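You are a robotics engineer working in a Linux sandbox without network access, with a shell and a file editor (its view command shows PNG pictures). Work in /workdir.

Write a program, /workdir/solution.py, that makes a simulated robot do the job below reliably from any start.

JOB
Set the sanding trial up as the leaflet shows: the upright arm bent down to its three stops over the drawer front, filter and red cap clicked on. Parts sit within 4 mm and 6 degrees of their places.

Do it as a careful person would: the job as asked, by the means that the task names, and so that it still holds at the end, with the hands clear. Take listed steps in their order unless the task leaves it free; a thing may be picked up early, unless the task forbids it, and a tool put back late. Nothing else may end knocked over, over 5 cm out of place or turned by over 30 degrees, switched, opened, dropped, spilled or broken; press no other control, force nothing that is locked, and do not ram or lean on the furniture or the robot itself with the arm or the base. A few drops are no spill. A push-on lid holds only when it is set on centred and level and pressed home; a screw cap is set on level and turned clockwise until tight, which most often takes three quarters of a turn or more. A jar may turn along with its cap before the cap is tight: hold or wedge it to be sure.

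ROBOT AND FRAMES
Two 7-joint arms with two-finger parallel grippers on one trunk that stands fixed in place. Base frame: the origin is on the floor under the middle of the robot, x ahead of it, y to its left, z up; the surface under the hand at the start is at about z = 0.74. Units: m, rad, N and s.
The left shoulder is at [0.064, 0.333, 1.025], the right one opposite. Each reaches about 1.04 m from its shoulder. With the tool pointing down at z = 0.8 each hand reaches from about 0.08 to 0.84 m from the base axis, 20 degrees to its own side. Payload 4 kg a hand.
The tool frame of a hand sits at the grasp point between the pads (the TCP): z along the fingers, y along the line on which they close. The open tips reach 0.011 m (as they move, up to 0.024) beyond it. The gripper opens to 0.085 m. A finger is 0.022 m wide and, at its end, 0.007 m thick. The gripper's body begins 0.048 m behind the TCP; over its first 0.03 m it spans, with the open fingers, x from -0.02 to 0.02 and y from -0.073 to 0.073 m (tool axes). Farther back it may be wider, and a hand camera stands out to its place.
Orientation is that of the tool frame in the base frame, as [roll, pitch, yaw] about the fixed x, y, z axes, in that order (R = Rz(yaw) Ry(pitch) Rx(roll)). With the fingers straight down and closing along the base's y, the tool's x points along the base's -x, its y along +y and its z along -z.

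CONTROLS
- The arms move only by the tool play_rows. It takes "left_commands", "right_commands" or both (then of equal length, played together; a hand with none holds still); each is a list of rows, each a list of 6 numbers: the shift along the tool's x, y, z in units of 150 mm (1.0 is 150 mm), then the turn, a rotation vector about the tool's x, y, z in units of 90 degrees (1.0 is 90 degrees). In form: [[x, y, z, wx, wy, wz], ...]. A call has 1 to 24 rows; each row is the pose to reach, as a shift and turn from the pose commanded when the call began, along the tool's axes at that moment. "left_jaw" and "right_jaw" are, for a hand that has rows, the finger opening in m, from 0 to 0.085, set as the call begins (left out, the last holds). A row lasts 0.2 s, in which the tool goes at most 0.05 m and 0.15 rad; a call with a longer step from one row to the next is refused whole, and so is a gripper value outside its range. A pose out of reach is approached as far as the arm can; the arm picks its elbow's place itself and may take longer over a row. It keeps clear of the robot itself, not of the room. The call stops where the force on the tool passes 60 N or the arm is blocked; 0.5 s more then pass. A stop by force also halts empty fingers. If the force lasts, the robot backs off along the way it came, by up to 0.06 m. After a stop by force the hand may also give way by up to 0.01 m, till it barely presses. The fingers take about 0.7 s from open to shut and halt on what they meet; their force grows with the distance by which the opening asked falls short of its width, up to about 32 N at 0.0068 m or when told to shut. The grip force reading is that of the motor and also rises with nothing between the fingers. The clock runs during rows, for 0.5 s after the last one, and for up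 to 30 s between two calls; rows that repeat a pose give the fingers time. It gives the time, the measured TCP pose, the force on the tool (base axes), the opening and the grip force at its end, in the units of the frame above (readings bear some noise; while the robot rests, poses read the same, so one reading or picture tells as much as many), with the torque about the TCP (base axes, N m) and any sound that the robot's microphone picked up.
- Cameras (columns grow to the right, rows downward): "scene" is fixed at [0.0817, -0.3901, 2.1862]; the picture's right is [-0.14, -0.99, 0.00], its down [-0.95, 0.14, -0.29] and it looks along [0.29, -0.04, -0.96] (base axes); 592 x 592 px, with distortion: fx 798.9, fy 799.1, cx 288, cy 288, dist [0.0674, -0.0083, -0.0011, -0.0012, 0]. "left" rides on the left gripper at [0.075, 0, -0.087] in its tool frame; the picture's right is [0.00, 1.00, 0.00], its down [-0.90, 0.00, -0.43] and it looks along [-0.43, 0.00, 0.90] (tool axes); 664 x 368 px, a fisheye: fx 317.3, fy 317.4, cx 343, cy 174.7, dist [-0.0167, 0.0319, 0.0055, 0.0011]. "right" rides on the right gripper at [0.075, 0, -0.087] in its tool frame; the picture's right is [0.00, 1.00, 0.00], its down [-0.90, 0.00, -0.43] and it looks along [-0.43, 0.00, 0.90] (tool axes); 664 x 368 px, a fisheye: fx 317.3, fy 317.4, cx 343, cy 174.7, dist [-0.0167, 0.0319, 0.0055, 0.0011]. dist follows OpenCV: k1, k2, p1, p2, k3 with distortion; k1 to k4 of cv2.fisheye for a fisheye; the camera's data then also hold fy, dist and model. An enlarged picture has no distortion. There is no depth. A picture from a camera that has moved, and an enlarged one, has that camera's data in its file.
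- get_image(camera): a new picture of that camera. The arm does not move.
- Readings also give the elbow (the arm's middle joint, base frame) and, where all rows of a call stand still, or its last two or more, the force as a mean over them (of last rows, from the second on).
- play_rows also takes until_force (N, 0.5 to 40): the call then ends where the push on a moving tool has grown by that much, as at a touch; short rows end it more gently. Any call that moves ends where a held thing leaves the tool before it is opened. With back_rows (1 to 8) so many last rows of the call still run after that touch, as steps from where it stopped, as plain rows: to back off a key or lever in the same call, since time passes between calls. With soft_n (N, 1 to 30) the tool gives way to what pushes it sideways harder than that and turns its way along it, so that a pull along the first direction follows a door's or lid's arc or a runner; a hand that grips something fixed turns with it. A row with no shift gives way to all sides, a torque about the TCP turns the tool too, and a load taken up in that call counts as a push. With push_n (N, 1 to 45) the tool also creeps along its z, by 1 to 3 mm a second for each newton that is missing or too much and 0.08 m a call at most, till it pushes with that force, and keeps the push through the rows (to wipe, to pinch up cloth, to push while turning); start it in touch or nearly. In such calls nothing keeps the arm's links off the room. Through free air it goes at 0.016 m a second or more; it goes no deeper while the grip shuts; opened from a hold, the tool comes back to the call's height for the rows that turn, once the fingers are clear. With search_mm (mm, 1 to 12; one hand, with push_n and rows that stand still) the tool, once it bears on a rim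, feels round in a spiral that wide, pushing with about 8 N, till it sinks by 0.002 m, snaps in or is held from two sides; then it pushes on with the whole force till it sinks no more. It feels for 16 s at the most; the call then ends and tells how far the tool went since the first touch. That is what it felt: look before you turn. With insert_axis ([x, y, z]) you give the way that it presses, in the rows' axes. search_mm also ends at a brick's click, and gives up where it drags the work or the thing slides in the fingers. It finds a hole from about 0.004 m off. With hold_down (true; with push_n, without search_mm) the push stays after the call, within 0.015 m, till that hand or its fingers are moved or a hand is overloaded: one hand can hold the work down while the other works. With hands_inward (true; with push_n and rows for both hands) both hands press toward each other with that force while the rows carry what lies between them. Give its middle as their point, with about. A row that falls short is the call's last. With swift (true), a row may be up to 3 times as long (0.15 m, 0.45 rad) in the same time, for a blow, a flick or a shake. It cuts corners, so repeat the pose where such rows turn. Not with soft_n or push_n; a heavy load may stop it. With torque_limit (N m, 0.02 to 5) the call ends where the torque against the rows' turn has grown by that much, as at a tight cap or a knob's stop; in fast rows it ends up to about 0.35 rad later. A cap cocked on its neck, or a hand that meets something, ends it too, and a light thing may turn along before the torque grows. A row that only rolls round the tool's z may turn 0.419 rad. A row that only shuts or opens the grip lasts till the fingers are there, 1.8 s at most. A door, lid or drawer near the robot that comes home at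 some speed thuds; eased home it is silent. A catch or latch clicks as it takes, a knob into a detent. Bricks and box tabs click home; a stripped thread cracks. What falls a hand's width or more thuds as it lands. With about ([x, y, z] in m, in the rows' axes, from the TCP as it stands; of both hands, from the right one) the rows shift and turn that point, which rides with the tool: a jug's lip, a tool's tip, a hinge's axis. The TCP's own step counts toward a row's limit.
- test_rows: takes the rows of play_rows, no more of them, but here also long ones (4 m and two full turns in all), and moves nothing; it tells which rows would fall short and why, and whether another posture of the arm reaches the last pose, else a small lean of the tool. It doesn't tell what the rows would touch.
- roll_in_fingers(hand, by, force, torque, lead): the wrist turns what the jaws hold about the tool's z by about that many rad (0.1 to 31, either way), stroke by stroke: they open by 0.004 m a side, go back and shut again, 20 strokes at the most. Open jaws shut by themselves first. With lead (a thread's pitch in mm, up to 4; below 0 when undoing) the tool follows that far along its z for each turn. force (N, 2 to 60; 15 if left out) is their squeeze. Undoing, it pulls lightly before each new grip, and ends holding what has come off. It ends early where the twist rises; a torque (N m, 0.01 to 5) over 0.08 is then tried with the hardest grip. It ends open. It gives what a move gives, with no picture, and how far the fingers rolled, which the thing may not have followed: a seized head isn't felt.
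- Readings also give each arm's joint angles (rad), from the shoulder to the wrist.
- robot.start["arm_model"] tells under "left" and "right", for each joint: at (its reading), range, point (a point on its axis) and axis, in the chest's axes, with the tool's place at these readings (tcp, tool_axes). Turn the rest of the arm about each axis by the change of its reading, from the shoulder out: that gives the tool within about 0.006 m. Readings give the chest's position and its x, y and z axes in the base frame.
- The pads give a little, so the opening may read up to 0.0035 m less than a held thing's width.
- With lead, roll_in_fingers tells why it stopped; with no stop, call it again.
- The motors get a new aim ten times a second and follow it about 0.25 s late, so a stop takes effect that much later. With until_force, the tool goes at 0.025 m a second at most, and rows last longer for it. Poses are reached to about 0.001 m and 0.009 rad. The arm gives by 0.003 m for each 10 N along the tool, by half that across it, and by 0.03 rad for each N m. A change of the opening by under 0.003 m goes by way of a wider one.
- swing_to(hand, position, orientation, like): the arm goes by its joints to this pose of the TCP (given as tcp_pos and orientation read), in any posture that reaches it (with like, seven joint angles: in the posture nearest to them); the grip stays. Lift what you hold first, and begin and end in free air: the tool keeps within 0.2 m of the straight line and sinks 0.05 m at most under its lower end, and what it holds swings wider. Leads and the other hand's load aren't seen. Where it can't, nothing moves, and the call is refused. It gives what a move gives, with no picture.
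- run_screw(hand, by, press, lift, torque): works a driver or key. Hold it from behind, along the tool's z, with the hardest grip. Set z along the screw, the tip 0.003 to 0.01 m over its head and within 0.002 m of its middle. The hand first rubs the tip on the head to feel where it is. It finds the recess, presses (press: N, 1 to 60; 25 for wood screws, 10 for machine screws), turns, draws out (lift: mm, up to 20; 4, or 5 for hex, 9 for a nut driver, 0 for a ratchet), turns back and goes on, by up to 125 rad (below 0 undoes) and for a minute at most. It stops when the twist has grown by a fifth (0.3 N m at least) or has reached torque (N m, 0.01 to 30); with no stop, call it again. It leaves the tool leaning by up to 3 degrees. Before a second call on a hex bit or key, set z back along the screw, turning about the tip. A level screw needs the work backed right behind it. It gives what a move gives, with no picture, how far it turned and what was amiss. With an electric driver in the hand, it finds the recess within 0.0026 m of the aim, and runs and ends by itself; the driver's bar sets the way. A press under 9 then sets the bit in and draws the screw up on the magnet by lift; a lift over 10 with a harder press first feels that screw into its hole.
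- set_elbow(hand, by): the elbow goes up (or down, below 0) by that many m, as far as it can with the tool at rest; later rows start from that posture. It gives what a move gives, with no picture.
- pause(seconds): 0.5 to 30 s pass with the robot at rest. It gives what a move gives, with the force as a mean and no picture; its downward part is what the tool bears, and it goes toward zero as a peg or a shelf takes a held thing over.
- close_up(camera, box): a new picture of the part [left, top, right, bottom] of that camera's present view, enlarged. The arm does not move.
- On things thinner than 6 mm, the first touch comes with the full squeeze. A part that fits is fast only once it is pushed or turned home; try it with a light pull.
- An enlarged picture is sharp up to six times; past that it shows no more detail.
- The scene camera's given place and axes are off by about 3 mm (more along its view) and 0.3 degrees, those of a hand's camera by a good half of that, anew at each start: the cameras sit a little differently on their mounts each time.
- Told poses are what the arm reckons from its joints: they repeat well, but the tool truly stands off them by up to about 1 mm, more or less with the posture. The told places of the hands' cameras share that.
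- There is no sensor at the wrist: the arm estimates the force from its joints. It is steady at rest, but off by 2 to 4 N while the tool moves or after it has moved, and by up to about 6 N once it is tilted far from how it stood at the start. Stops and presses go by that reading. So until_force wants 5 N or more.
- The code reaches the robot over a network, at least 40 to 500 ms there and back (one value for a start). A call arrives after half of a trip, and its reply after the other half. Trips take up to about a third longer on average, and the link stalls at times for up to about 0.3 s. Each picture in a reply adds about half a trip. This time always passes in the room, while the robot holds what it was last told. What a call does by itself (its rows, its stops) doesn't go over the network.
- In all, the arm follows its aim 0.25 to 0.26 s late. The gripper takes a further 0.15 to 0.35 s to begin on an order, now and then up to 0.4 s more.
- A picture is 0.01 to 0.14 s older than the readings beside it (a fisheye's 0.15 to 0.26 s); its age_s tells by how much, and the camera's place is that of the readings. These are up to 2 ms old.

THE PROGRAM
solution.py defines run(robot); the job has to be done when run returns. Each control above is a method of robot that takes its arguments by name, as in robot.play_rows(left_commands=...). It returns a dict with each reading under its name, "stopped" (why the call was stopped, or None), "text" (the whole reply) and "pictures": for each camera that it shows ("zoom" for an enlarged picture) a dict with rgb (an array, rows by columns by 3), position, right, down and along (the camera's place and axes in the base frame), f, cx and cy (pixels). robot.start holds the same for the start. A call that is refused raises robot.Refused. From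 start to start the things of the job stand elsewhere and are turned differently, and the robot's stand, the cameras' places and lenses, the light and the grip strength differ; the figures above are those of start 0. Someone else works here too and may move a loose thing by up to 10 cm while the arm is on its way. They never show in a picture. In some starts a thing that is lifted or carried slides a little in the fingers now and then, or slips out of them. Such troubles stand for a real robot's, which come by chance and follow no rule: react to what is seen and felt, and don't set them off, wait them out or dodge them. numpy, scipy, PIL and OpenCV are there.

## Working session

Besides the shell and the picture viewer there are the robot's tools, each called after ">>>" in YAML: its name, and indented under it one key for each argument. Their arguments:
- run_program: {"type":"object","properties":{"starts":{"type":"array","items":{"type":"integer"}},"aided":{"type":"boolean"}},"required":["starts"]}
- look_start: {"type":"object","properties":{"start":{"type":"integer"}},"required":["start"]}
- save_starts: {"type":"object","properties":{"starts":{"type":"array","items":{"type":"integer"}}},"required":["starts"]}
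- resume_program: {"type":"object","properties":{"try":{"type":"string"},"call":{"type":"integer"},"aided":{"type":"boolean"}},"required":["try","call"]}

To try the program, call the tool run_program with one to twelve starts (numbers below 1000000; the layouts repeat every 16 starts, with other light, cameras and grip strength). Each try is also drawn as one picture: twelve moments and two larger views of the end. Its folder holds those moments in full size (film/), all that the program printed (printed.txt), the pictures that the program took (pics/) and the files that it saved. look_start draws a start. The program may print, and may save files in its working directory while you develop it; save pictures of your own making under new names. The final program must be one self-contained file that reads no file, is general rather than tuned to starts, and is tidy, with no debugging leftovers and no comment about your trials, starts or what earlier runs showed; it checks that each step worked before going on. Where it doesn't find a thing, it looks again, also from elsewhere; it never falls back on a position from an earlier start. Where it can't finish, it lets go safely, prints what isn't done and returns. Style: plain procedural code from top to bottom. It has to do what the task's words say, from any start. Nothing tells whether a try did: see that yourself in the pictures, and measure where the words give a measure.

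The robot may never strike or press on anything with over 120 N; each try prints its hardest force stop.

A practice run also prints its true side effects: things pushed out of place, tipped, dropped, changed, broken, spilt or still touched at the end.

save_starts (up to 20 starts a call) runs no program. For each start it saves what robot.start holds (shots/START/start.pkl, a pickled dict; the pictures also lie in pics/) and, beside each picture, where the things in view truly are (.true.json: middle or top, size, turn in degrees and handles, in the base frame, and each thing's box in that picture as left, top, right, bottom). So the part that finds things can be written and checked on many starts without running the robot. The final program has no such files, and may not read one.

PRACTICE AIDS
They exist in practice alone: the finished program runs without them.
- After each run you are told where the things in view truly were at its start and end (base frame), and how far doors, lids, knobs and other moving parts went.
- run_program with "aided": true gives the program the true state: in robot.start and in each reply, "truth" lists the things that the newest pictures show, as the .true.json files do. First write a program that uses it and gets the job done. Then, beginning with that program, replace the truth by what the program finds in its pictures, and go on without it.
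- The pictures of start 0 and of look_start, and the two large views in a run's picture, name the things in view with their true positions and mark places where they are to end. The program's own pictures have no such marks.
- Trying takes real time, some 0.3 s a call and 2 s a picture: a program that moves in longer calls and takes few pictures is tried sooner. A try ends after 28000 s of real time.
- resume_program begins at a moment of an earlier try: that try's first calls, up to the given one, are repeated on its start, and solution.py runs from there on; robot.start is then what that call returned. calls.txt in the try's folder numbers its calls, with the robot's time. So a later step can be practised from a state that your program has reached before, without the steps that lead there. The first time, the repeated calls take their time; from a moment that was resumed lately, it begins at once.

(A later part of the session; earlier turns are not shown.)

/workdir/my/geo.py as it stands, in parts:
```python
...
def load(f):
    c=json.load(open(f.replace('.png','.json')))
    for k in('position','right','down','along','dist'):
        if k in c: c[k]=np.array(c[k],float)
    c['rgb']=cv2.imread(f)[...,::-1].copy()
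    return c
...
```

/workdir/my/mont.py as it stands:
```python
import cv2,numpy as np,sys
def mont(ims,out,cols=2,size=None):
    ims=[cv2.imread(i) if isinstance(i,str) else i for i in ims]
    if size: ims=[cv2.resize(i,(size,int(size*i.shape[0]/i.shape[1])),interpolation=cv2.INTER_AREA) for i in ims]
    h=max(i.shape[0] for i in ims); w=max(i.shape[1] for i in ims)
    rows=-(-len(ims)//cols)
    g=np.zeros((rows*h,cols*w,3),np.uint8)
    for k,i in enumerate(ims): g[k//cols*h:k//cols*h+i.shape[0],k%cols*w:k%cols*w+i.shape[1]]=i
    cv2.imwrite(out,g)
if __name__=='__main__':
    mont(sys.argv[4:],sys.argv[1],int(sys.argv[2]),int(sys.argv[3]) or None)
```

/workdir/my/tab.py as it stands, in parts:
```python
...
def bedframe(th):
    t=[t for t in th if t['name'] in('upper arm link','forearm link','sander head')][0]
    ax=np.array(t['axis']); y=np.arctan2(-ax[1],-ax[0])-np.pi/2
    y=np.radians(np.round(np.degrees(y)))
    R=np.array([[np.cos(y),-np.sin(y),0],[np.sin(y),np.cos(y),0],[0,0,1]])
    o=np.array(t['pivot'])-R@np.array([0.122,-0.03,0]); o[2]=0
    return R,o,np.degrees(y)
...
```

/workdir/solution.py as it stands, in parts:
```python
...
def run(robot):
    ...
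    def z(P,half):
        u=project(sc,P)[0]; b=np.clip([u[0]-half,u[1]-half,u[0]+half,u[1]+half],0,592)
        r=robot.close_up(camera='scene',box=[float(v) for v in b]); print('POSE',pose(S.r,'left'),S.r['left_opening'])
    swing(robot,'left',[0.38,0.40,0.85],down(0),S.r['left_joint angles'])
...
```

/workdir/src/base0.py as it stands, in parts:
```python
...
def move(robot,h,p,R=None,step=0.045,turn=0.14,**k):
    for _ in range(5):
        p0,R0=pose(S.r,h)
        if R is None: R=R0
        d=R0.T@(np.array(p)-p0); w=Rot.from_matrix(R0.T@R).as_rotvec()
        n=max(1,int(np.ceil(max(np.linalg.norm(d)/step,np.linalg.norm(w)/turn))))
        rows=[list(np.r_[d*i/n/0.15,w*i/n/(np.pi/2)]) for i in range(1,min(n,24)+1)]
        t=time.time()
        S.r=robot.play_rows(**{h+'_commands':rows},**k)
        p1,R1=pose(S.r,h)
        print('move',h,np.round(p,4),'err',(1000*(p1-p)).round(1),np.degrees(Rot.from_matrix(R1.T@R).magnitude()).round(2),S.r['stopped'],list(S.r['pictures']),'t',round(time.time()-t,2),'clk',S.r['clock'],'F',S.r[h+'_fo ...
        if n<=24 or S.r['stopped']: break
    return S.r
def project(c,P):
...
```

```bash
cd /workdir; cat > src/10_head.py <<'E'
"""Sets the sanding trial up as its leaflet shows.

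Order of work: back fence, four bench dogs, drawer front, the model arm bent to its three
stops, dust filter, two ring weights, keeper cap.

Poses are 4 x 4 matrices in the base frame. Fixed measures of the kit are given in the bed's
frame: origin on the floor under the middle of the bed, x toward the model arm, y toward the
leaflet, z up. A part's own frame has z pointing up when the part is in its place.
"""
from types import SimpleNamespace

import cv2
import numpy as np
from scipy.optimize import least_squares
from scipy.sparse.csgraph import dijkstra
from scipy.spatial.transform import Rotation

HANDS = ("left", "right")
X, Y, Z = np.eye(3)
DEG = np.pi / 180

TABLE_Z, BOARD_Z, BLOCK_Z, BED_Z = 0.740, 0.752, 0.766, 0.768
FENCE_HOLES = np.array([[-0.095, 0.008, BED_Z], [0.005, 0.008, BED_Z]])
DOG_HOLES = np.array([[0.039, -0.030, BED_Z], [-0.129, -0.030, BED_Z],
                      [0.005, -0.068, BED_Z], [-0.095, -0.068, BED_Z]])
BED_HOLES = np.vstack([FENCE_HOLES, DOG_HOLES])
BLOCK_HOLES = np.array([[0.195, -0.100, BLOCK_Z], [0.240, -0.100, BLOCK_Z], [0.195, -0.055, BLOCK_Z],
                        [0.240, -0.055, BLOCK_Z], [-0.290, -0.050, BLOCK_Z], [-0.290, 0.050, BLOCK_Z]])
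NEST = np.array([-0.045, -0.030, BED_Z])

# The model arm: its lowest pivot, the lengths of its two links, and its three stops.
SHOULDER = np.array([0.122, 0.0, 0.802])
LINKS = (0.145, 0.125)
STOPS = np.array([20, 90, 70]) * DEG

# What the program knows about the robot and the bench.
S = SimpleNamespace()


class Trouble(Exception):
    """An attempt at a step did not work out."""


# ---------------------------------------------------------------- poses

def frame(place=(0, 0, 0), axes=np.eye(3)):
    pose = np.eye(4)
    pose[:3, :3], pose[:3, 3] = axes, place
    return pose


def turn(vector):
    return frame(axes=Rotation.from_rotvec(vector).as_matrix())


def apply(pose, points):
    return np.asarray(points) @ pose[:3, :3].T + pose[:3, 3]


def shifted(pose, by):
    return frame(by) @ pose


def unit(vectors):
    return vectors / (np.linalg.norm(vectors, axis=-1, keepdims=True) + 1e-12)


def turn_between(first, second):
    """Rotation vector, in the first pose's axes, that leads to the second pose."""
    return Rotation.from_matrix(first[:3, :3].T @ second[:3, :3]).as_rotvec()


def between(first, second, share):
    pose = first @ turn(share * turn_between(first, second))
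    pose[:3, 3] += share * (second[:3, 3] - first[:3, 3])
    return pose


def tool_axes(yaw, pitch=0.0):
    """Fingers down with the camera on the side of yaw; a positive pitch raises the camera."""
    return turn(Z * yaw) @ turn(X * np.pi) @ turn(Y * pitch)


def on_bed(*points):
    return apply(S.bed, np.squeeze(points))


def in_bed(points):
    return apply(np.linalg.inv(S.bed), points)


def tip_reach(opening):
    """How far the finger tips stand out beyond the TCP."""
    return np.sqrt(0.0571 ** 2 - (opening / 2 - 0.0049) ** 2) - 0.0328


E
cat > src/20_kin.py <<'E'
# ---------------------------------------------------------------- the robot's arms

def joints(hand):
    return np.array(S.reading[hand + "_joint angles"])


def tool(hand):
    axes = Rotation.from_euler("xyz", S.reading[hand + "_orientation"]).as_matrix()
    return frame(S.reading[hand + "_tcp_pos"], axes)


def other(hand):
    return HANDS[1 - HANDS.index(hand)]


def read_arm(hand):
    model = S.reading["arm_model"][hand]
    chest = frame(S.reading["chest position"], np.array(S.reading["chest axes"]).T)
    return SimpleNamespace(at=np.array(model["at"]), limits=np.array(model["range"]),
                           points=apply(chest, model["point"]),
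                           axes=unit(np.array(model["axis"]) @ chest[:3, :3].T),
                           tool=chest @ frame(model["tcp"], np.array(model["tool_axes"]).T))


def chain(hand, postures):
    """Tool poses, joint points and joint axes for an array of postures."""
    arm = S.arms[hand]
    count = len(postures)
    axes, shift = np.tile(np.eye(3), (count, 1, 1)), np.zeros((count, 3))
    points, directions = [], []
    for point, axis, angle in zip(arm.points, arm.axes, (postures - arm.at).T):
        points.append(axes @ point + shift)
        directions.append(axes @ axis)
        skew = np.cross(np.eye(3), axis)
        angle = angle[:, None, None]
        axes = axes @ (np.eye(3) + np.sin(angle) * skew + (1 - np.cos(angle)) * (skew @ skew))
        shift = points[-1] - axes @ point
    poses = np.tile(np.eye(4), (count, 1, 1))
    poses[:, :3, :3], poses[:, :3, 3] = axes, shift
    return poses @ arm.tool, np.stack(points, 1), np.stack(directions, 1)


def follow(hand, postures, goals, steps=4):
    """The postures that reach the goal poses with the least joint motion, and which got there."""
    for step in range(steps + 1):
        poses, points, axes = chain(hand, postures)
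        twist = Rotation.from_matrix(goals[:, :3, :3] @ poses[:, :3, :3].transpose(0, 2, 1)).as_rotvec()
        miss = np.hstack([goals[:, :3, 3] - poses[:, :3, 3], twist])
        if step == steps:
            return postures, np.linalg.norm(miss, axis=1) < 0.002
        rates = np.concatenate([np.cross(axes, poses[:, None, :3, 3] - points), axes], 2)
        square = rates.transpose(0, 2, 1) @ rates + 1e-4 * np.eye(6)
        change = (rates @ np.linalg.solve(square, miss[..., None]))[..., 0]
        postures = postures + change / np.maximum(1, np.abs(change).max(1, keepdims=True) / 0.4)


def limit_room(hand, postures):
    low, high = S.arms[hand].limits.T
    return np.minimum(postures - low, high - postures).min(-1)


def zyz_angles(axes, sign):
    return np.stack([np.arctan2(sign * axes[:, 1, 2], sign * axes[:, 0, 2]),
                     sign * np.arccos(np.clip(axes[:, 2, 2], -1, 1)),
                     np.arctan2(sign * axes[:, 2, 1], -sign * axes[:, 2, 0])], 1)


def postures_for(hand, goals):
    """Postures with a raised elbow that reach the goals: (index of the goal, posture, swivel)."""
    points = S.arms[hand].points
    upper, fore = np.linalg.norm(points[3] - points[1]), np.linalg.norm(points[5] - points[3])
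    shoulder = np.append(points[0, :2], points[1, 2])
    line = goals[:, :3, 3] - np.linalg.norm(S.arms[hand].tool[:3, 3] - points[5]) * goals[:, :3, 2] - shoulder
    span = np.linalg.norm(line, axis=1)
    index, swivel = np.meshgrid(np.flatnonzero((span > 0.23) & (span < upper + fore - 0.004)),
                                np.arange(-60, 61, 15) * DEG)
    index, swivel = index.ravel(), swivel.ravel()
    if not len(index):
        return index, np.zeros((0, 7)), swivel
    line, span = line[index], span[index, None]
    side = unit(np.cross(Z, line))
    hinge = np.cos(swivel)[:, None] * side + np.sin(swivel)[:, None] * np.cross(unit(line), side)
    lead = (upper ** 2 + span ** 2 - fore ** 2) / (2 * upper * span)
    first = lead * unit(line) + np.sqrt(1 - lead ** 2) * np.cross(unit(line), hinge)
    second = unit(line - upper * first)
    bend = np.arccos(np.clip((first * second).sum(1, keepdims=True), -1, 1))
    at_shoulder = np.stack([np.cross(hinge, first), hinge, first], 2)
    at_wrist = np.stack([np.cross(hinge, second), hinge, second], 1) @ (goals[index, :3, :3] * [-1, -1, 1])
    sense = np.sign(S.arms[hand].axes[0, 2])
    seeds = np.vstack([np.hstack([zyz_angles(at_shoulder, a), bend, zyz_angles(at_wrist, b)])
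                       for a in (1, -1) for b in (1, -1)]) * [sense, 1, -sense, 1, -sense, 1, -sense]
    index, swivel = np.tile(index, 4), np.tile(swivel, 4)
    keep = (limit_room(hand, seeds) > 0.03) & (np.abs(seeds[:, 2]) < 2.3)
    index, seeds, swivel = index[keep], seeds[keep], swivel[keep]
    if not len(index):
        return index, seeds, swivel
    postures, reached = follow(hand, seeds, goals[index], 3)
    return index[reached], postures[reached], swivel[reached]


def hand_balls(opening):
    """Spheres (x, y, z, radius) that enclose the gripper, in the tool frame."""
    tip, half = tip_reach(opening), opening / 2
    balls = [(0.075, 0, -0.104, 0.028), (0.045, 0, -0.118, 0.020), (-0.042, 0, -0.091, 0.022),
             (-0.042, 0, -0.110, 0.022), (0, 0, -0.070, 0.030), (0, 0, -0.108, 0.047),
             (0, 0, -0.150, 0.050), (0, 0, -0.195, 0.050), (0.055, 0, -0.149, 0.024)]
    for side in (-1, 1):
        balls += [(x, side * (half + 0.0037), tip - 0.0037, 0.0037) for x in (-0.0075, 0, 0.0075)]
        balls += [(x, side * (half + 0.0065), tip - back, 0.0065)
                  for x in (-0.005, 0.005) for back in (0.013, 0.023, 0.033)]
        balls += [(x, side * (half + 0.016), tip - 0.047, 0.014) for x in (-0.007, 0.007)]
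        balls += [(0, side * (half / 2 + 0.035), tip / 2 - 0.058, 0.021), (0, side * 0.055, -0.073, 0.023),
                  (0, side * (half / 2 + 0.012), -0.045, 0.022), (0.056, side * 0.030, -0.149, 0.025)]
    return np.array(balls)


ARM_RADII = np.array([0.062, 0.066, 0.072, 0.088, 0.072, 0.062, 0.058, 0.062, 0.075, 0.062])


def arm_balls(poses, points):
    """Centres of the spheres that enclose the upper arm, the forearm and the wrist."""
    shoulder, elbow, wrist = points[:, 1], points[:, 3], points[:, 5]
    return np.stack([shoulder + share * (elbow - shoulder) for share in (0.45, 0.65, 0.83, 1)]
                    + [elbow + share * (wrist - elbow) for share in (0.2, 0.4, 0.6, 0.8, 1)]
                    + [wrist + 0.06 * poses[:, :3, 2]], 1)


E
cat > src/30_world.py <<'E'
# ---------------------------------------------------------------- what is in the way

def solid(pose, half, radius=0.0):
    """A box with these half sizes, grown by the radius in its x-y plane (so also a cylinder)."""
    return np.concatenate([np.linalg.inv(pose)[:3].ravel(), half, [radius]])


def bed_box(x, y, z):
    low, high = np.array([x, y, z]).T
    return solid(S.bed @ frame((low + high) / 2), (high - low) / 2)


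def distances(points, solids):
    """Distance from each point to each solid; the solids make the last axis."""
    solids = np.asarray(solids, np.float32)
    poses = solids[:, :12].reshape(-1, 3, 4)
    flat = points.reshape(-1, 3).astype(np.float32)
    x, y, z = (np.maximum(np.abs(flat @ poses[:, i, :3].T + poses[:, i, 3]) - solids[:, 12 + i], 0)
               for i in range(3))
    across = np.maximum(np.sqrt(x * x + y * y) - solids[:, 15], 0)
    return np.sqrt(across * across + z * z).reshape(points.shape[:-1] + (len(solids),))


def link_frames(angles):
    """Frames of the model arm's upper arm, forearm and head: at the pivot, z along the link."""
    upper = S.bed @ frame(SHOULDER) @ turn(-Y * angles[0])
    fore = upper @ frame(Z * LINKS[0]) @ turn(-Y * angles[1])
    return upper, fore, fore @ frame(Z * LINKS[1]) @ turn(-Y * angles[2]) @ frame(Y * NEST[1])


def link_solids(angles):
    """The solids of the model arm, as one list for each of its three links."""
    upper, fore, head = link_frames(angles)
    across = turn(X * np.pi / 2)
    return ([solid(upper @ frame([0, 0.021, 0.073]), [0, 0, 0.06], 0.019),
             solid(upper @ frame([0, 0.042, LINKS[0]]) @ across, [0, 0, 0.047], 0.025)],
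            [solid(fore @ frame([0, 0.065, 0.063]), [0, 0, 0.05], 0.017),
             solid(fore @ frame([0, 0.065, LINKS[1]]) @ across, [0, 0, 0.023], 0.023),
             solid(fore @ frame([0, 0.018, LINKS[1]]) @ across, [0, 0, 0.026], 0.013)],
            [solid(head @ across, [0, 0, 0.026], 0.021),
             solid(head @ frame(Z * 0.043), [0, 0, 0.032], 0.026),
             solid(head @ frame(Z * 0.087), [0.04, 0.025, 0.013]),
             solid(head @ frame([0.05, 0, 0.0665]), [0.03, 0.014, 0.0055]),
             solid(head @ frame([0.062, 0, 0.055]), [0, 0, 0.006], 0.009),
             solid(head @ frame(-Z * 0.021), [0, 0, 0.003], 0.017),
             solid(head @ frame(-Z * 0.042), [0, 0, 0.02], 0.004)])


def leaflet_solid():
    return solid(S.leaflet @ turn(-X * 30 * DEG) @ frame([0, 0.03, 0.145]), [0.215, 0.032, 0.165])


def fixed_solids():
    """The bench and what stands on it for good. Until the bed is found, all that lies low."""
    if S.bed is None:
        return [solid(frame([1.3, 0, 0.6]), [1.1, 2, 0.58])]
    return [bed_box((-0.6, 1.6), (-0.22, 0.8), (0.6, TABLE_Z)),
            bed_box((-0.315, 0.265), (-0.13, 0.13), (0.7, BOARD_Z)),
            bed_box((-0.15, 0.15), (-0.1, 0.1), (0.7, BED_Z)),
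            bed_box((0.177, 0.258), (-0.118, -0.037), (0.7, BLOCK_Z)),
            bed_box((-0.303, -0.277), (-0.08, 0.08), (0.7, BLOCK_Z)),
            bed_box((0.095, 0.149), (-0.004, 0.094), (0.7, 0.828)),
            bed_box((0.36, 1.2), (0.06, 0.5), (0.7, 0.775)),
            bed_box((0.28, 0.5), (0.32, 0.5), (0.7, 0.80)),
            bed_box((0.55, 1.4), (0.33, 0.8), (0.7, 1.03)),
            bed_box((-2, 2), (0.6, 0.9), (0, 2)),
            solid(S.rail, [0.023, 0.1, 0.009]), leaflet_solid()]


def scene_solids(skip=()):
    """Everything on the bench, but for the parts to skip."""
    if S.bed is None:
        return fixed_solids()
    parts = [part_solid(part) for part in S.parts if not any(part is one for one in skip)]
    return fixed_solids() + sum(link_solids(S.bend), []) + parts


def body_solids(hand, posture=None):
    """The robot's trunk, and the other arm in the given posture or as it stands."""
    solids = [solid(frame([0, 0, 0.68]), [0.16, 0.48, 0.05]), solid(frame([-0.065, 0, 1.0]), [0, 0, 0.3], 0.05),
              solid(frame([-0.06, 0, 1.45]), [0.11, 0.15, 0.17])]
    solids += [solid(frame(np.append(S.arms[one].points[0, :2], 0.88)), [0, 0, 0.19], 0.065) for one in HANDS]
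    poses, points, _ = chain(other(hand), (joints(other(hand)) if posture is None else posture)[None])
    solids += [solid(frame(centre), [0, 0, radius], radius + 0.01)
               for centre, radius in zip(arm_balls(poses, points)[0], ARM_RADII)]
    return solids + [solid(poses[0] @ frame([0.01, 0, -0.09]), [0, 0, 0.13], 0.095)]


def hand_gaps(poses, balls, solids):
    """Least gap between the hand and each solid, for each tool pose."""
    centres = balls[:, :3] @ poses[..., :3, :3].swapaxes(-1, -2) + poses[..., None, :3, 3]
    return (distances(centres, solids) - balls[:, 3:]).min(-2)


def arm_gap(hand, postures, solids):
    """Least gap between the arm's links and the solids, or between upper arm and gripper."""
    poses, points, _ = chain(hand, postures)
    centres = arm_balls(poses, points)
    gap = (distances(centres, solids).min(-1) - ARM_RADII).min(-1)
    gripper = poses[:, :3, 3] - 0.08 * poses[:, :3, 2]
    return np.minimum(gap, np.linalg.norm(centres[:, :3] - gripper[:, None], axis=2).min(1) - 0.18)


def load_balls(hand):
    """Spheres round the part in this hand, in the tool frame."""
    part = S.held[hand]
    if part is None:
        return np.zeros((0, 4))
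    balls = np.array(KINDS[part.kind].balls)
    return np.column_stack([apply(part.in_hand, balls[:, :3]), balls[:, 3]])


E
cat > src/40_motion.py <<'E'
# ---------------------------------------------------------------- moving

def note(reply):
    S.reading.update(reply)
    return reply


def opening_of(hand):
    return S.reading[hand + "_opening"]


def glide(hand, goals, step=0.04, jaw=None, rest=0, **options):
    """Move the tool along straight lines through the goal poses."""
    start = last = tool(hand)
    poses = []
    for goal in np.reshape(goals, (-1, 4, 4)):
        size = max(np.linalg.norm(goal[:3, 3] - last[:3, 3]) / step, np.linalg.norm(turn_between(last, goal)) / 0.12)
        count = max(1, int(np.ceil(size)))
        poses += [between(last, goal, (i + 1) / count) for i in range(count)]
        last = goal
    poses += [last] * rest
    if jaw is not None:
        options[hand + "_jaw"] = float(np.clip(jaw, 0, 0.085))
    while True:
        rows = [np.append((pose[:3, 3] - start[:3, 3]) @ start[:3, :3] / 0.15,
                          turn_between(start, pose) / (np.pi / 2)).tolist() for pose in poses[:24]]
        reply = note(S.robot.play_rows(**{hand + "_commands": rows}, **options))
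        start, poses = poses[:24][-1], poses[24:]
        if reply["stopped"] or not poses:
            return reply


def set_jaw(hand, opening):
    return note(S.robot.play_rows(**{hand + "_commands": [[0] * 6], hand + "_jaw": float(opening)}))


def settle(hand, goal, step=0.04):
    """Glide to the pose through free air and take out what error is left."""
    for _ in range(3):
        if glide(hand, goal, step)["stopped"]:
            raise Trouble("the hand met something on its way")
        error = np.linalg.norm(tool(hand)[:3, 3] - goal[:3, 3])
        if error < 0.0005 and np.linalg.norm(turn_between(tool(hand), goal)) < 0.008:
            return
    if error > 0.003:
        raise Trouble("the hand did not reach its pose")


JOINT_WEIGHTS = np.array([1.0, 1.0, 0.7, 0.8, 0.6, 0.7, 0.5])


def free_gap(hand, postures, solids):
    """Least gap between the whole arm, with what it holds, and the solids."""
    balls = np.vstack([hand_balls(opening_of(hand)), load_balls(hand)])
    return np.minimum(arm_gap(hand, postures, solids), hand_gaps(chain(hand, postures)[0], balls, solids).min(-1))


def find_route(hand, goal, solids, margin):
    """Postures from the present one to the goal, joined by clear straight lines in joint space."""
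    ends = np.array([joints(hand), goal])
    end_gaps = free_gap(hand, ends, solids)

    def clear(nodes, first, second):
        sweep = np.abs(nodes[first] - nodes[second]) @ [0.8, 0.8, 0.6, 0.6, 0.35, 0.35, 0.12]
        shares = np.linspace(0, 1, int(sweep / 0.025) + 3)
        needed = np.full(len(shares), margin)
        for node, away in ((first, shares * sweep), (second, (1 - shares) * sweep)):
            if node < 2:
                needed = np.minimum(needed, end_gaps[node] - 0.002 + 0.1 * away)
        return (free_gap(hand, nodes[first] + shares[:, None] * (nodes[second] - nodes[first]), solids) > needed).all()

    if clear(ends, 0, 1):
        return ends
    for spread in (0.0, 0.25, 0.6):
        shares = np.repeat([0, 0, 0.25, 0.5, 0.75, 1, 1], 16)[:, None]
        seeds = ends[0] + shares * (ends[1] - ends[0]) + spread * S.random.normal(size=(len(shares), 7))
        goals = chain(hand, seeds)[0]
        rise = S.random.uniform(0.03, 0.35, (len(goals), 1))
        goals[:, :3, 3] += rise * (Z + S.random.normal(size=(len(goals), 3)) * [0.5, 0.5, 0])
        seeds = np.vstack([follow(hand, seeds, goals)[0], S.parked[hand]])
        nodes = np.vstack([ends, seeds[(limit_room(hand, seeds) > 0.05) & (free_gap(hand, seeds, solids) > margin)]])
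        lengths = np.linalg.norm((nodes[:, None] - nodes) * JOINT_WEIGHTS, axis=2) + 0.3
        checked = {(0, 1)}
        lengths[0, 1] = lengths[1, 0] = 0
        for _ in range(150):
            before = dijkstra(lengths, indices=1, return_predecessors=True)[1]
            if before[0] < 0:
                break
            route = [0]
            while route[-1] != 1:
                route.append(before[route[-1]])
            for edge in zip(route, route[1:]):
                if edge not in checked and not clear(nodes, *edge):
                    lengths[edge] = lengths[edge[::-1]] = 0
                    break
                checked.add(edge)
            else:
                return nodes[route]
    return None


def swing(hand, start, goal):
    """Go straight in joint space, in pieces short enough for the tool to stay near its chord."""
    poses = chain(hand, np.linspace(start, goal, 9))[0]
    places = poses[:, :3, 3]
    bow = np.linalg.norm(places - np.linspace(places[0], places[-1], 9), axis=1).max()
    if bow > 0.1 or places[:, 2].min() < min(places[0, 2], places[-1, 2]) - 0.025:
        swing(hand, start, (start + goal) / 2)
        swing(hand, (start + goal) / 2, goal)
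        return
    try:
        reply = note(S.robot.swing_to(hand=hand, position=places[-1].tolist(), like=goal.tolist(),
                                      orientation=Rotation.from_matrix(poses[-1, :3, :3]).as_euler("xyz").tolist()))
    except S.robot.Refused as refusal:
        raise Trouble(f"a swing was refused ({refusal})")
    if reply["stopped"] or np.linalg.norm(tool(hand)[:3, 3] - places[-1]) > 0.01:
        raise Trouble(f"a swing fell short ({reply['stopped']})")


def travel(hand, goal):
    """Bring the arm to this posture through free air, with the other arm out of the way."""
    if S.busy not in (None, hand):
        park(S.busy)
    S.busy = hand
    solids = scene_solids([S.held[hand]]) + body_solids(hand)
    for margin in (0.03, 0.015):
        route = find_route(hand, goal, solids, margin)
        if route is not None:
            for posture in route[1:]:
                swing(hand, joints(hand), posture)
            return
    raise Trouble("there is no clear way for the arm")


def parking_posture(hand):
    """A posture with the hand high up and to its own side."""
    side = np.sign(S.arms[hand].points[0, 1])
    goals = np.array([shifted(tool_axes(side * 55 * DEG), [0.22, side * 0.58, 1.24])])
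    _, postures, swivel = postures_for(hand, goals)
    return postures[np.argmin(np.abs(swivel) + np.abs(postures[:, [2, 4, 6]]).sum(1))]


def park(hand):
    if np.abs(joints(hand) - S.parked[hand])[[1, 3, 5]].max() > 0.1 or S.busy == hand:
        S.busy = None
        travel(hand, S.parked[hand])
    S.busy = None


def choose(options, opening, solids, hands=HANDS, least=0.0):
    """Pick the cheapest option that an arm can carry out. An option has a cost and a path of tool
    poses, which is entered from free air and then followed along straight lines. Returns the
    option with its hand, its first posture and its whole cost filled in, or None."""
    if not options:
        return None
    paths = np.array([option.path for option in options])
    gaps = hand_gaps(paths, hand_balls(opening), solids)
    costs = np.array([option.cost for option in options])
    costs = costs + 3 * (np.clip(1 - gaps.min(1) / 0.008, 0, 1) ** 2).sum(1)
    fit = np.flatnonzero((gaps.min((1, 2)) > least) & (gaps[:, 0].min(1) > 0.012))
    fit = fit[np.argsort(costs[fit])]
    best = None
    for first in range(0, len(fit), 48):
        batch = fit[first:first + 48]
        if best is not None and costs[batch[0]] > best.total - 1.0:
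            break
        for hand in hands:
            found = cheapest_posture(hand, paths[batch], costs[batch], solids)
            if found is not None and (best is None or found[0] < best.total):
                best = SimpleNamespace(**vars(options[batch[found[1]]]), hand=hand, total=found[0], posture=found[2])
    return best


def cheapest_posture(hand, paths, costs, solids):
    index, postures, swivel = postures_for(hand, paths[:, 0])
    if not len(index):
        return None
    tracks, sound = [postures], np.ones(len(index), bool)
    for step in range(1, paths.shape[1]):
        postures, reached = follow(hand, postures, paths[index, step], 3)
        sound &= reached & (np.abs(postures - tracks[-1]).max(1) < 0.6)
        tracks.append(postures)
    tracks = np.stack(tracks, 1)
    room = limit_room(hand, tracks).min(1)
    totals = (costs[index] + 0.45 * np.linalg.norm((tracks[:, 0] - joints(hand)) * JOINT_WEIGHTS, axis=1)
              + 0.7 * swivel ** 2 + 5 * np.maximum(0.35 - room, 0) + 3 * np.maximum(0.7 - tracks[:, :, 3].min(1), 0)
              + 1.0 * (S.busy not in (None, hand)))
    order = np.flatnonzero(sound & (room > 0.08) & (tracks[:, :, 3].min(1) > 0.25))
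    order = order[np.argsort(totals[order])]
    around = solids + body_solids(hand, S.parked[other(hand)])
    best = None
    for first in range(0, len(order), 60):
        batch = order[first:first + 60]
        if best is not None and totals[batch[0]] > best[0]:
            break
        gaps = arm_gap(hand, tracks[batch].reshape(-1, 7), around).reshape(len(batch), -1).min(1)
        worth = np.where(gaps > 0.008, totals[batch] + 30 * np.maximum(0.04 - gaps, 0), np.inf)
        pick = np.argmin(worth)
        if np.isfinite(worth[pick]) and (best is None or worth[pick] < best[0]):
            best = worth[pick], index[batch[pick]], tracks[batch[pick], 0]
    return best


E
cat > my/t4.py <<'E'
import pickle,time,sys
from geo import load,project
for f in('10_head','20_kin','30_world','40_motion'): exec(open(f'src/{f}.py').read())
from tab import load as tl, bedframe
from mont import mont
ims=[]
for i in(5,4,2,0):
    st=pickle.load(open(f'shots/{i}/start.pkl','rb')); S.reading=dict(st); S.arms={h:read_arm(h) for h in HANDS}
    R,o,y=bedframe(tl(i)); S.bed=frame(o,R)
    c=st['pictures']['scene']; im=cv2.resize(c['rgb'][...,::-1],None,fx=1.5,fy=1.5)
    for h in HANDS:
        poses,pts,_=chain(h,joints(h)[None]); hb=hand_balls(.085)
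        for P,r in list(zip(arm_balls(poses,pts)[0],ARM_RADII))+list(zip(apply(poses[0],hb[:,:3]),hb[:,3])):
            d=(P-c['position'])@c['along']
            if d>0.2: cv2.circle(im,tuple((project(c,P)[0]*1.5).astype(int).tolist()),int(1.5*c['f']*r/d),(0,255,0),1)
    for s in sum(link_solids(np.zeros(3)),[]):
        T=np.linalg.inv(np.vstack([s[:12].reshape(3,4),[0,0,0,1]])); a=np.arange(24)*np.pi/12+.01
        P=np.array([[np.sign(np.cos(t))*s[12]+s[15]*np.cos(t),np.sign(np.sin(t))*s[13]+s[15]*np.sin(t),z*s[14]] for t in a for z in(-1,1)])
        cv2.polylines(im,[cv2.convexHull((project(c,apply(T,P))*1.5).astype(np.int32))],True,(0,255,255),1)
    ims.append(im)
    t=time.time(); idx,Q,sw=postures_for('left',np.array([tool('left')])); print(len(Q),time.time()-t,np.abs(Q-joints('left')).max(1).min(), parking_posture('left').round(2),parking_posture('right').round(2))
mont(ims,'my/a.png',2,760)
E
python3 my/t4.py
```

```text
22 0.005087375640869141 0.1768857640077166 [-1.    0.    0.    1.23  0.    1.91  0.05] [-1.    0.    0.    1.23 -0.    1.91  0.05]
28 0.0034668445587158203 0.22822258698672937 [-1.   -0.    0.    1.23 -0.    1.91  0.05] [-1.    0.    0.    1.23  0.    1.91  0.05]
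25 0.00292205810546875 0.11148679242921666 [-1.    0.    0.    1.23 -0.    1.91  0.05] [-1.   -0.    0.    1.23  0.    1.91  0.05]
29 0.0044138431549072266 0.050381872647938364 [-1.    0.    0.    1.23  0.    1.91  0.05] [-1.    0.    0.    1.23 -0.    1.91  0.05]
```

View /workdir/my/a.png

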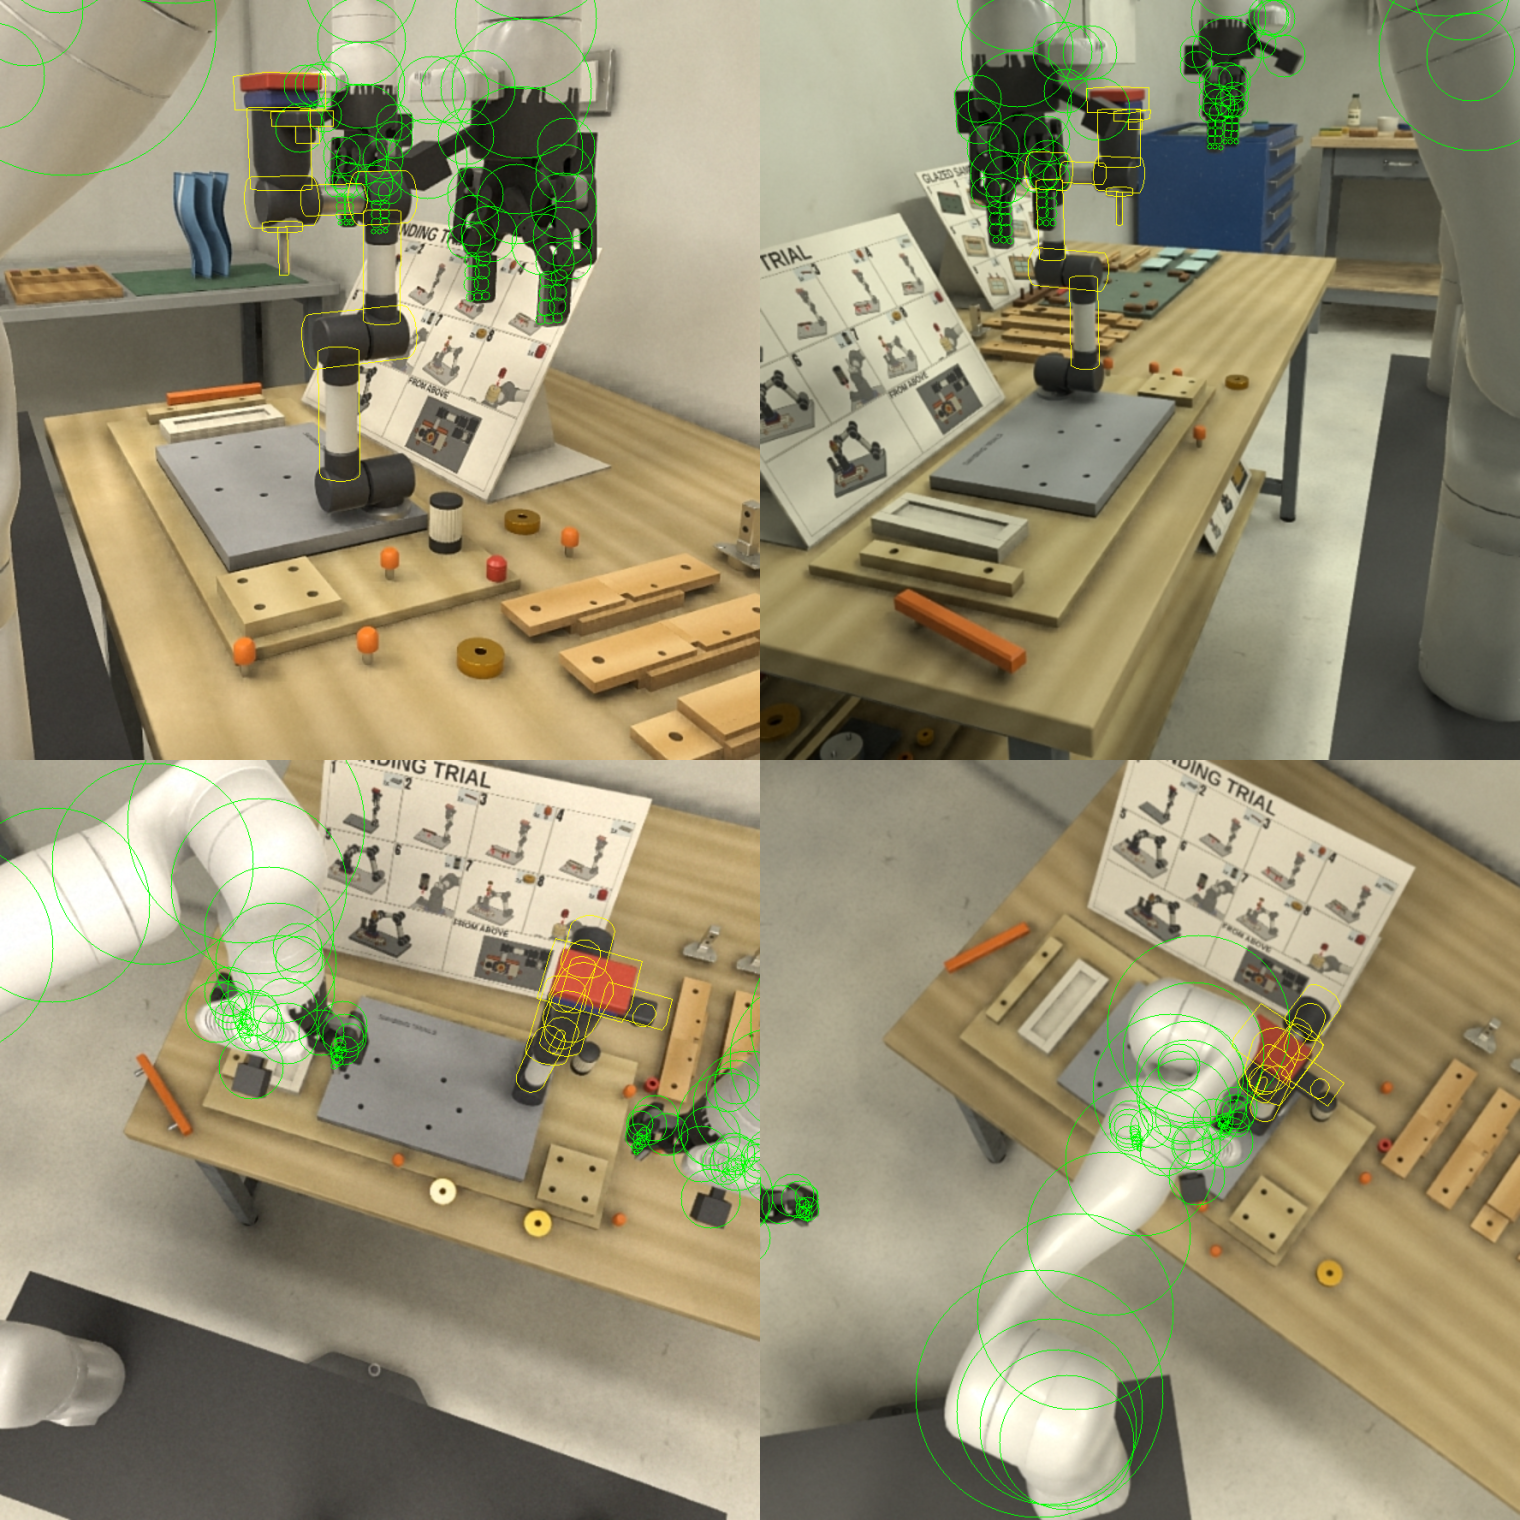

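```bash
cd /workdir; sed -i 's/^ARM_RADII = .*/ARM_RADII = np.array([0.062, 0.066, 0.072, 0.088, 0.072, 0.062, 0.060, 0.068, 0.080, 0.064])/' src/20_kin.py
cat > mk.sh <<'E'
#!/bin/bash
# usage: mk.sh [dev file ...]
cd /workdir; cat src/[0-9]*.py "$@" > solution.py; python3 -c "import ast;ast.parse(open('/workdir/solution.py').read())"
E
chmod +x mk.sh
cat > my/lib.py <<'E'
import pickle,time,sys,glob,json
from geo import load as loadpic
from tab import load as tl, bedframe
from mont import mont
for f in sorted(glob.glob('/workdir/src/[0-9]*.py')): exec(compile(open(f).read(),f,'exec'))
np.set_printoptions(precision=4,suppress=True,linewidth=160)
def start(i): return pickle.load(open(f'/workdir/shots/{i}/start.pkl','rb'))
def truebed(i):
    R,o,y=bedframe(tl(i%16))
    if y<-100: o=o+[0.0005,0,0]
    return frame(o,R)
E
cat > src/50_cam.py <<'E'
# ---------------------------------------------------------------- cameras

def as_view(picture, name):
    """A picture with its camera's pose (x right, y down, z along) and its lens."""
    axes = np.column_stack([picture["right"], picture["down"], picture["along"]])
    told = frame(picture["position"], Rotation.from_matrix(axes).as_matrix())
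    return SimpleNamespace(name=name, rgb=np.asarray(picture["rgb"]), told=told, pose=told @ S.mounts[name],
                           focal=np.array([picture["f"], picture.get("fy", picture["f"])]),
                           centre=np.array([picture["cx"], picture["cy"]]),
                           model=picture.get("model"), dist=picture.get("dist"))


def project(view, points):
    local = (np.asarray(points) - view.pose[:3, 3]) @ view.pose[:3, :3]
    flat, depth = local[..., :2], local[..., 2:]
    if view.model == "fisheye":
        angle = np.arctan2(np.linalg.norm(flat, axis=-1, keepdims=True), depth)
        flat = unit(flat) * angle * np.polyval([*view.dist[::-1], 1], angle ** 2)
    else:
        flat = flat / np.maximum(depth, 1e-3)
    if view.model == "radial":
        k1, k2, p1, p2, k3 = view.dist
        square = np.minimum((flat ** 2).sum(-1, keepdims=True), 1)
        flat = flat * (np.polyval([k3, k2, k1, 1], square) + 2 * (flat @ [p2, p1])[..., None]) + square * [p2, p1]
    return flat * view.focal + view.centre


def rays(view, pixels):
    flat = (np.asarray(pixels, float) - view.centre) / view.focal
    if view.model is None:
        return unit(np.concatenate([flat, np.ones_like(flat[..., :1])], -1)) @ view.pose[:3, :3].T
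    guess = flat
    for _ in range(6):
        size = np.linalg.norm(guess, axis=-1, keepdims=True)
        angle = size if view.model == "fisheye" else np.arctan(size)
        along = np.concatenate([unit(guess) * np.sin(angle), np.cos(angle)], -1) @ view.pose[:3, :3].T
        guess = guess + flat - (project(view, view.pose[:3, 3] + along) - view.centre) / view.focal
    return along


def at_height(view, pixels, height):
    along = rays(view, pixels)
    return view.pose[:3, 3] + along * (height - view.pose[2, 3]) / np.minimum(along[..., 2:], -1e-3)


def inside(view, pixels, border=0):
    size = np.array(view.rgb.shape[1::-1])
    return ((pixels >= border) & (pixels <= size - 1 - border)).all(-1)


def sample(view, image, points):
    """The image's values where the points appear; the points make a two-dimensional array."""
    return cv2.remap(image, project(view, points).astype(np.float32), None, cv2.INTER_LINEAR)


def snapshot(name):
    return as_view(S.robot.get_image(camera=name)["pictures"][name], name)


def camera_pose(hand):
    return tool(hand) @ S.lens_place[hand] @ S.mounts[hand]


def close_up(hand, points, margin):
    """An enlarged picture of the points, with a margin in metres round them."""
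    lens = SimpleNamespace(**{**vars(S.lenses[hand]), "pose": camera_pose(hand)})
    points = np.reshape(points, (-1, 3))
    pixels = project(lens, (points[:, None] + margin * np.vstack([np.eye(3), -np.eye(3)])).reshape(-1, 3))
    size = np.array(lens.rgb.shape[1::-1])
    middle, half = (pixels.min(0) + pixels.max(0)) / 2, max(np.ptp(pixels, axis=0).max() / 2, 50)
    box = np.append(np.clip(middle - half, 0, size - 20), np.clip(middle + half, 20, size))
    return as_view(S.robot.close_up(camera=hand, box=box.tolist())["pictures"]["zoom"], hand)


def grey(view):
    return cv2.cvtColor(view.rgb, cv2.COLOR_RGB2GRAY).astype(np.float32)


def grid(x, y, z, step):
    """Points on a level rectangle, as an array of rows."""
    columns, rows = np.meshgrid(np.arange(*x, step), np.arange(*y, step))
    return np.dstack([columns, rows, np.full_like(rows, z)])


def circle(radius, count=24, z=0.0):
    angles = np.arange(count) * 2 * np.pi / count
    return np.column_stack([radius * np.cos(angles), radius * np.sin(angles), np.full(count, z)])


def hidden(origin, points, solids, near=0.015):
    """Whether a solid stands between the origin and each point."""
    points = np.reshape(points, (-1, 3))
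    back = origin - points
    lengths = np.linalg.norm(back, axis=1)[:, None, None]
    steps = near + (np.minimum(lengths, 0.55) - near) * np.linspace(0, 1, 45)[:, None] ** 1.5
    return distances(points[:, None] + steps * unit(back)[:, None], solids).min((1, 2)) < 0.003


# ---------------------------------------------------------------- finding the bed

def dark_spots(view, points):
    """Places among the grid of points (1 mm apart) that look like a hole in an even surface."""
    flat = np.log(sample(view, grey(view), points) + 5)
    rim = np.stack([np.roll(flat, np.round(offset[:2]).astype(int), (0, 1)) for offset in circle(9, 12)])
    depth = np.partition(rim, 1, axis=0)[1] - cv2.GaussianBlur(flat, (0, 0), 1.8)
    peaks = (depth > 0.16) & (depth == cv2.dilate(depth, np.ones((13, 13)))) & (rim.std(0) < 0.5 * depth)
    return points[peaks][np.argsort(-depth[peaks])[:250]]


def yellowness(view):
    rgb = cv2.GaussianBlur(view.rgb.astype(np.float32), (0, 0), 1) + 5
    return np.log(rgb[..., 0] / rgb[..., 2])


def match_bed(view):
    """The bed's pose from the pattern of holes in this picture, and the number of holes that agree."""
    spots = dark_spots(view, grid((0.15, 0.95), (-0.95, 0.95), BED_Z, 0.001))
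    spots = spots[:, 0] + 1j * spots[:, 1]
    holes = np.vstack([BED_HOLES, BLOCK_HOLES]) @ [1, 1j, 0]
    colour = yellowness(view)
    on, off = grid((-0.13, 0.06), (-0.085, 0.06), BED_Z, 0.02), grid((-0.28, 0.1), (-0.122, -0.115), BOARD_Z, 0.02)
    best = None, 0
    for a, b in ((0, 1), (2, 3), (4, 5), (0, 4), (1, 5), (0, 2), (1, 3), (3, 4), (2, 5), (0, 5), (1, 4)):
        spans = spots - spots[:, None]
        for i, j in zip(*np.nonzero(np.abs(np.abs(spans) - abs(holes[b] - holes[a])) < 0.004)):
            spin = np.exp(1j * np.angle(spans[i, j] / (holes[b] - holes[a])))
            misses = np.abs(spots - (spots[i] + (holes[:, None] - holes[a]) * spin))
            found = misses.min(1) < np.repeat([0.005, 0.011], 6)
            if found[:6].sum() < 4 or found.sum() <= max(best[1], 4):
                continue
            seen, known = spots[misses.argmin(1)][found], holes[found]
            spin = np.exp(1j * np.angle(np.vdot(known - known.mean(), seen - seen.mean())))
            origin = seen.mean() - spin * known.mean()
            bed = frame([origin.real, origin.imag, 0]) @ turn(Z * np.angle(spin))
            contrast = np.median(sample(view, colour, apply(bed, off))) - np.median(sample(view, colour, apply(bed, on)))
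            if contrast > 0.15 and bed[:3, 3] @ bed[:3, 1] > 0:
                best = bed, found.sum()
    return best


E
cat > my/t5.py <<'E'
exec(open('my/lib.py').read())
S.mounts={k:np.eye(4) for k in('scene','left','right')}
for i in range(16):
    st=start(i); T=truebed(i); out=[]
    for n in('scene','left','right'):
        t=time.time(); v=as_view(st['pictures'][n],n); b,k=match_bed(v)
        out.append(f"{n} {k} "+(str((1000*(b-T)[:2,3]).round(1))+' %.1f'%np.degrees(turn_between(T,b)[2]) if k else '-'))
    print(i,' | '.join(out),round(time.time()-t,2))
E
python3 my/t5.py
```

```text
0 scene 0 - | left 9 [-4.8  1.1] -1.3 | right 12 [-2.5  3. ] 0.0 0.53
1 scene 8 [0.9 7.8] -0.3 | left 12 [-1.3  0.1] 0.0 | right 12 [-2.   0.5] -0.0 0.49
2 scene 11 [-4.  -1.5] -0.1 | left 12 [-2.6  3.5] -0.2 | right 11 [-1.2  2.2] -0.1 0.72
3 scene 12 [ 7.8 -0.2] -0.1 | left 12 [-0.8  0.9] 0.0 | right 11 [-1.1  5.7] -0.2 0.53
4 scene 11 [-1.5  5.5] -0.1 | left 12 [-2.3 -1.3] 0.0 | right 12 [ 1.5 -1.2] -0.3 0.53
5 scene 12 [0.8 2.1] -0.3 | left 0 - | right 0 - 0.54
6 scene 0 - | left 10 [-0.  -1.9] -0.6 | right 12 [-3.7  1.3] -0.2 0.6
7 scene 12 [2.2 4.3] 0.0 | left 10 [0.4 5. ] -0.4 | right 0 - 0.57
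8 scene 12 [-2.7  9.5] -0.1 | left 0 - | right 8 [-1.4  1.2] 0.1 0.48
9 scene 0 - | left 12 [-3.6  1.3] -0.2 | right 0 - 0.43
10 scene 11 [-1.7 -0.5] -0.1 | left 12 [-1.1  3. ] -0.1 | right 0 - 0.45
11 scene 12 [-8.3 -2.6] -0.1 | left 12 [1.4 0.9] 0.1 | right 9 [ 2.3 -2.8] 0.0 0.42
12 scene 12 [-11.    4.1] -0.1 | left 12 [0.  2.2] -0.2 | right 0 - 0.55
13 scene 10 [-1.7  7.5] -0.5 | left 0 - | right 0 - 0.53
14 scene 12 [7.1 5.3] -0.1 | left 8 [1.3 4. ] 0.0 | right 11 [-3. -2.] -0.4 0.55
15 scene 12 [1.4 6.2] 0.1 | left 0 - | right 0 - 0.55
```

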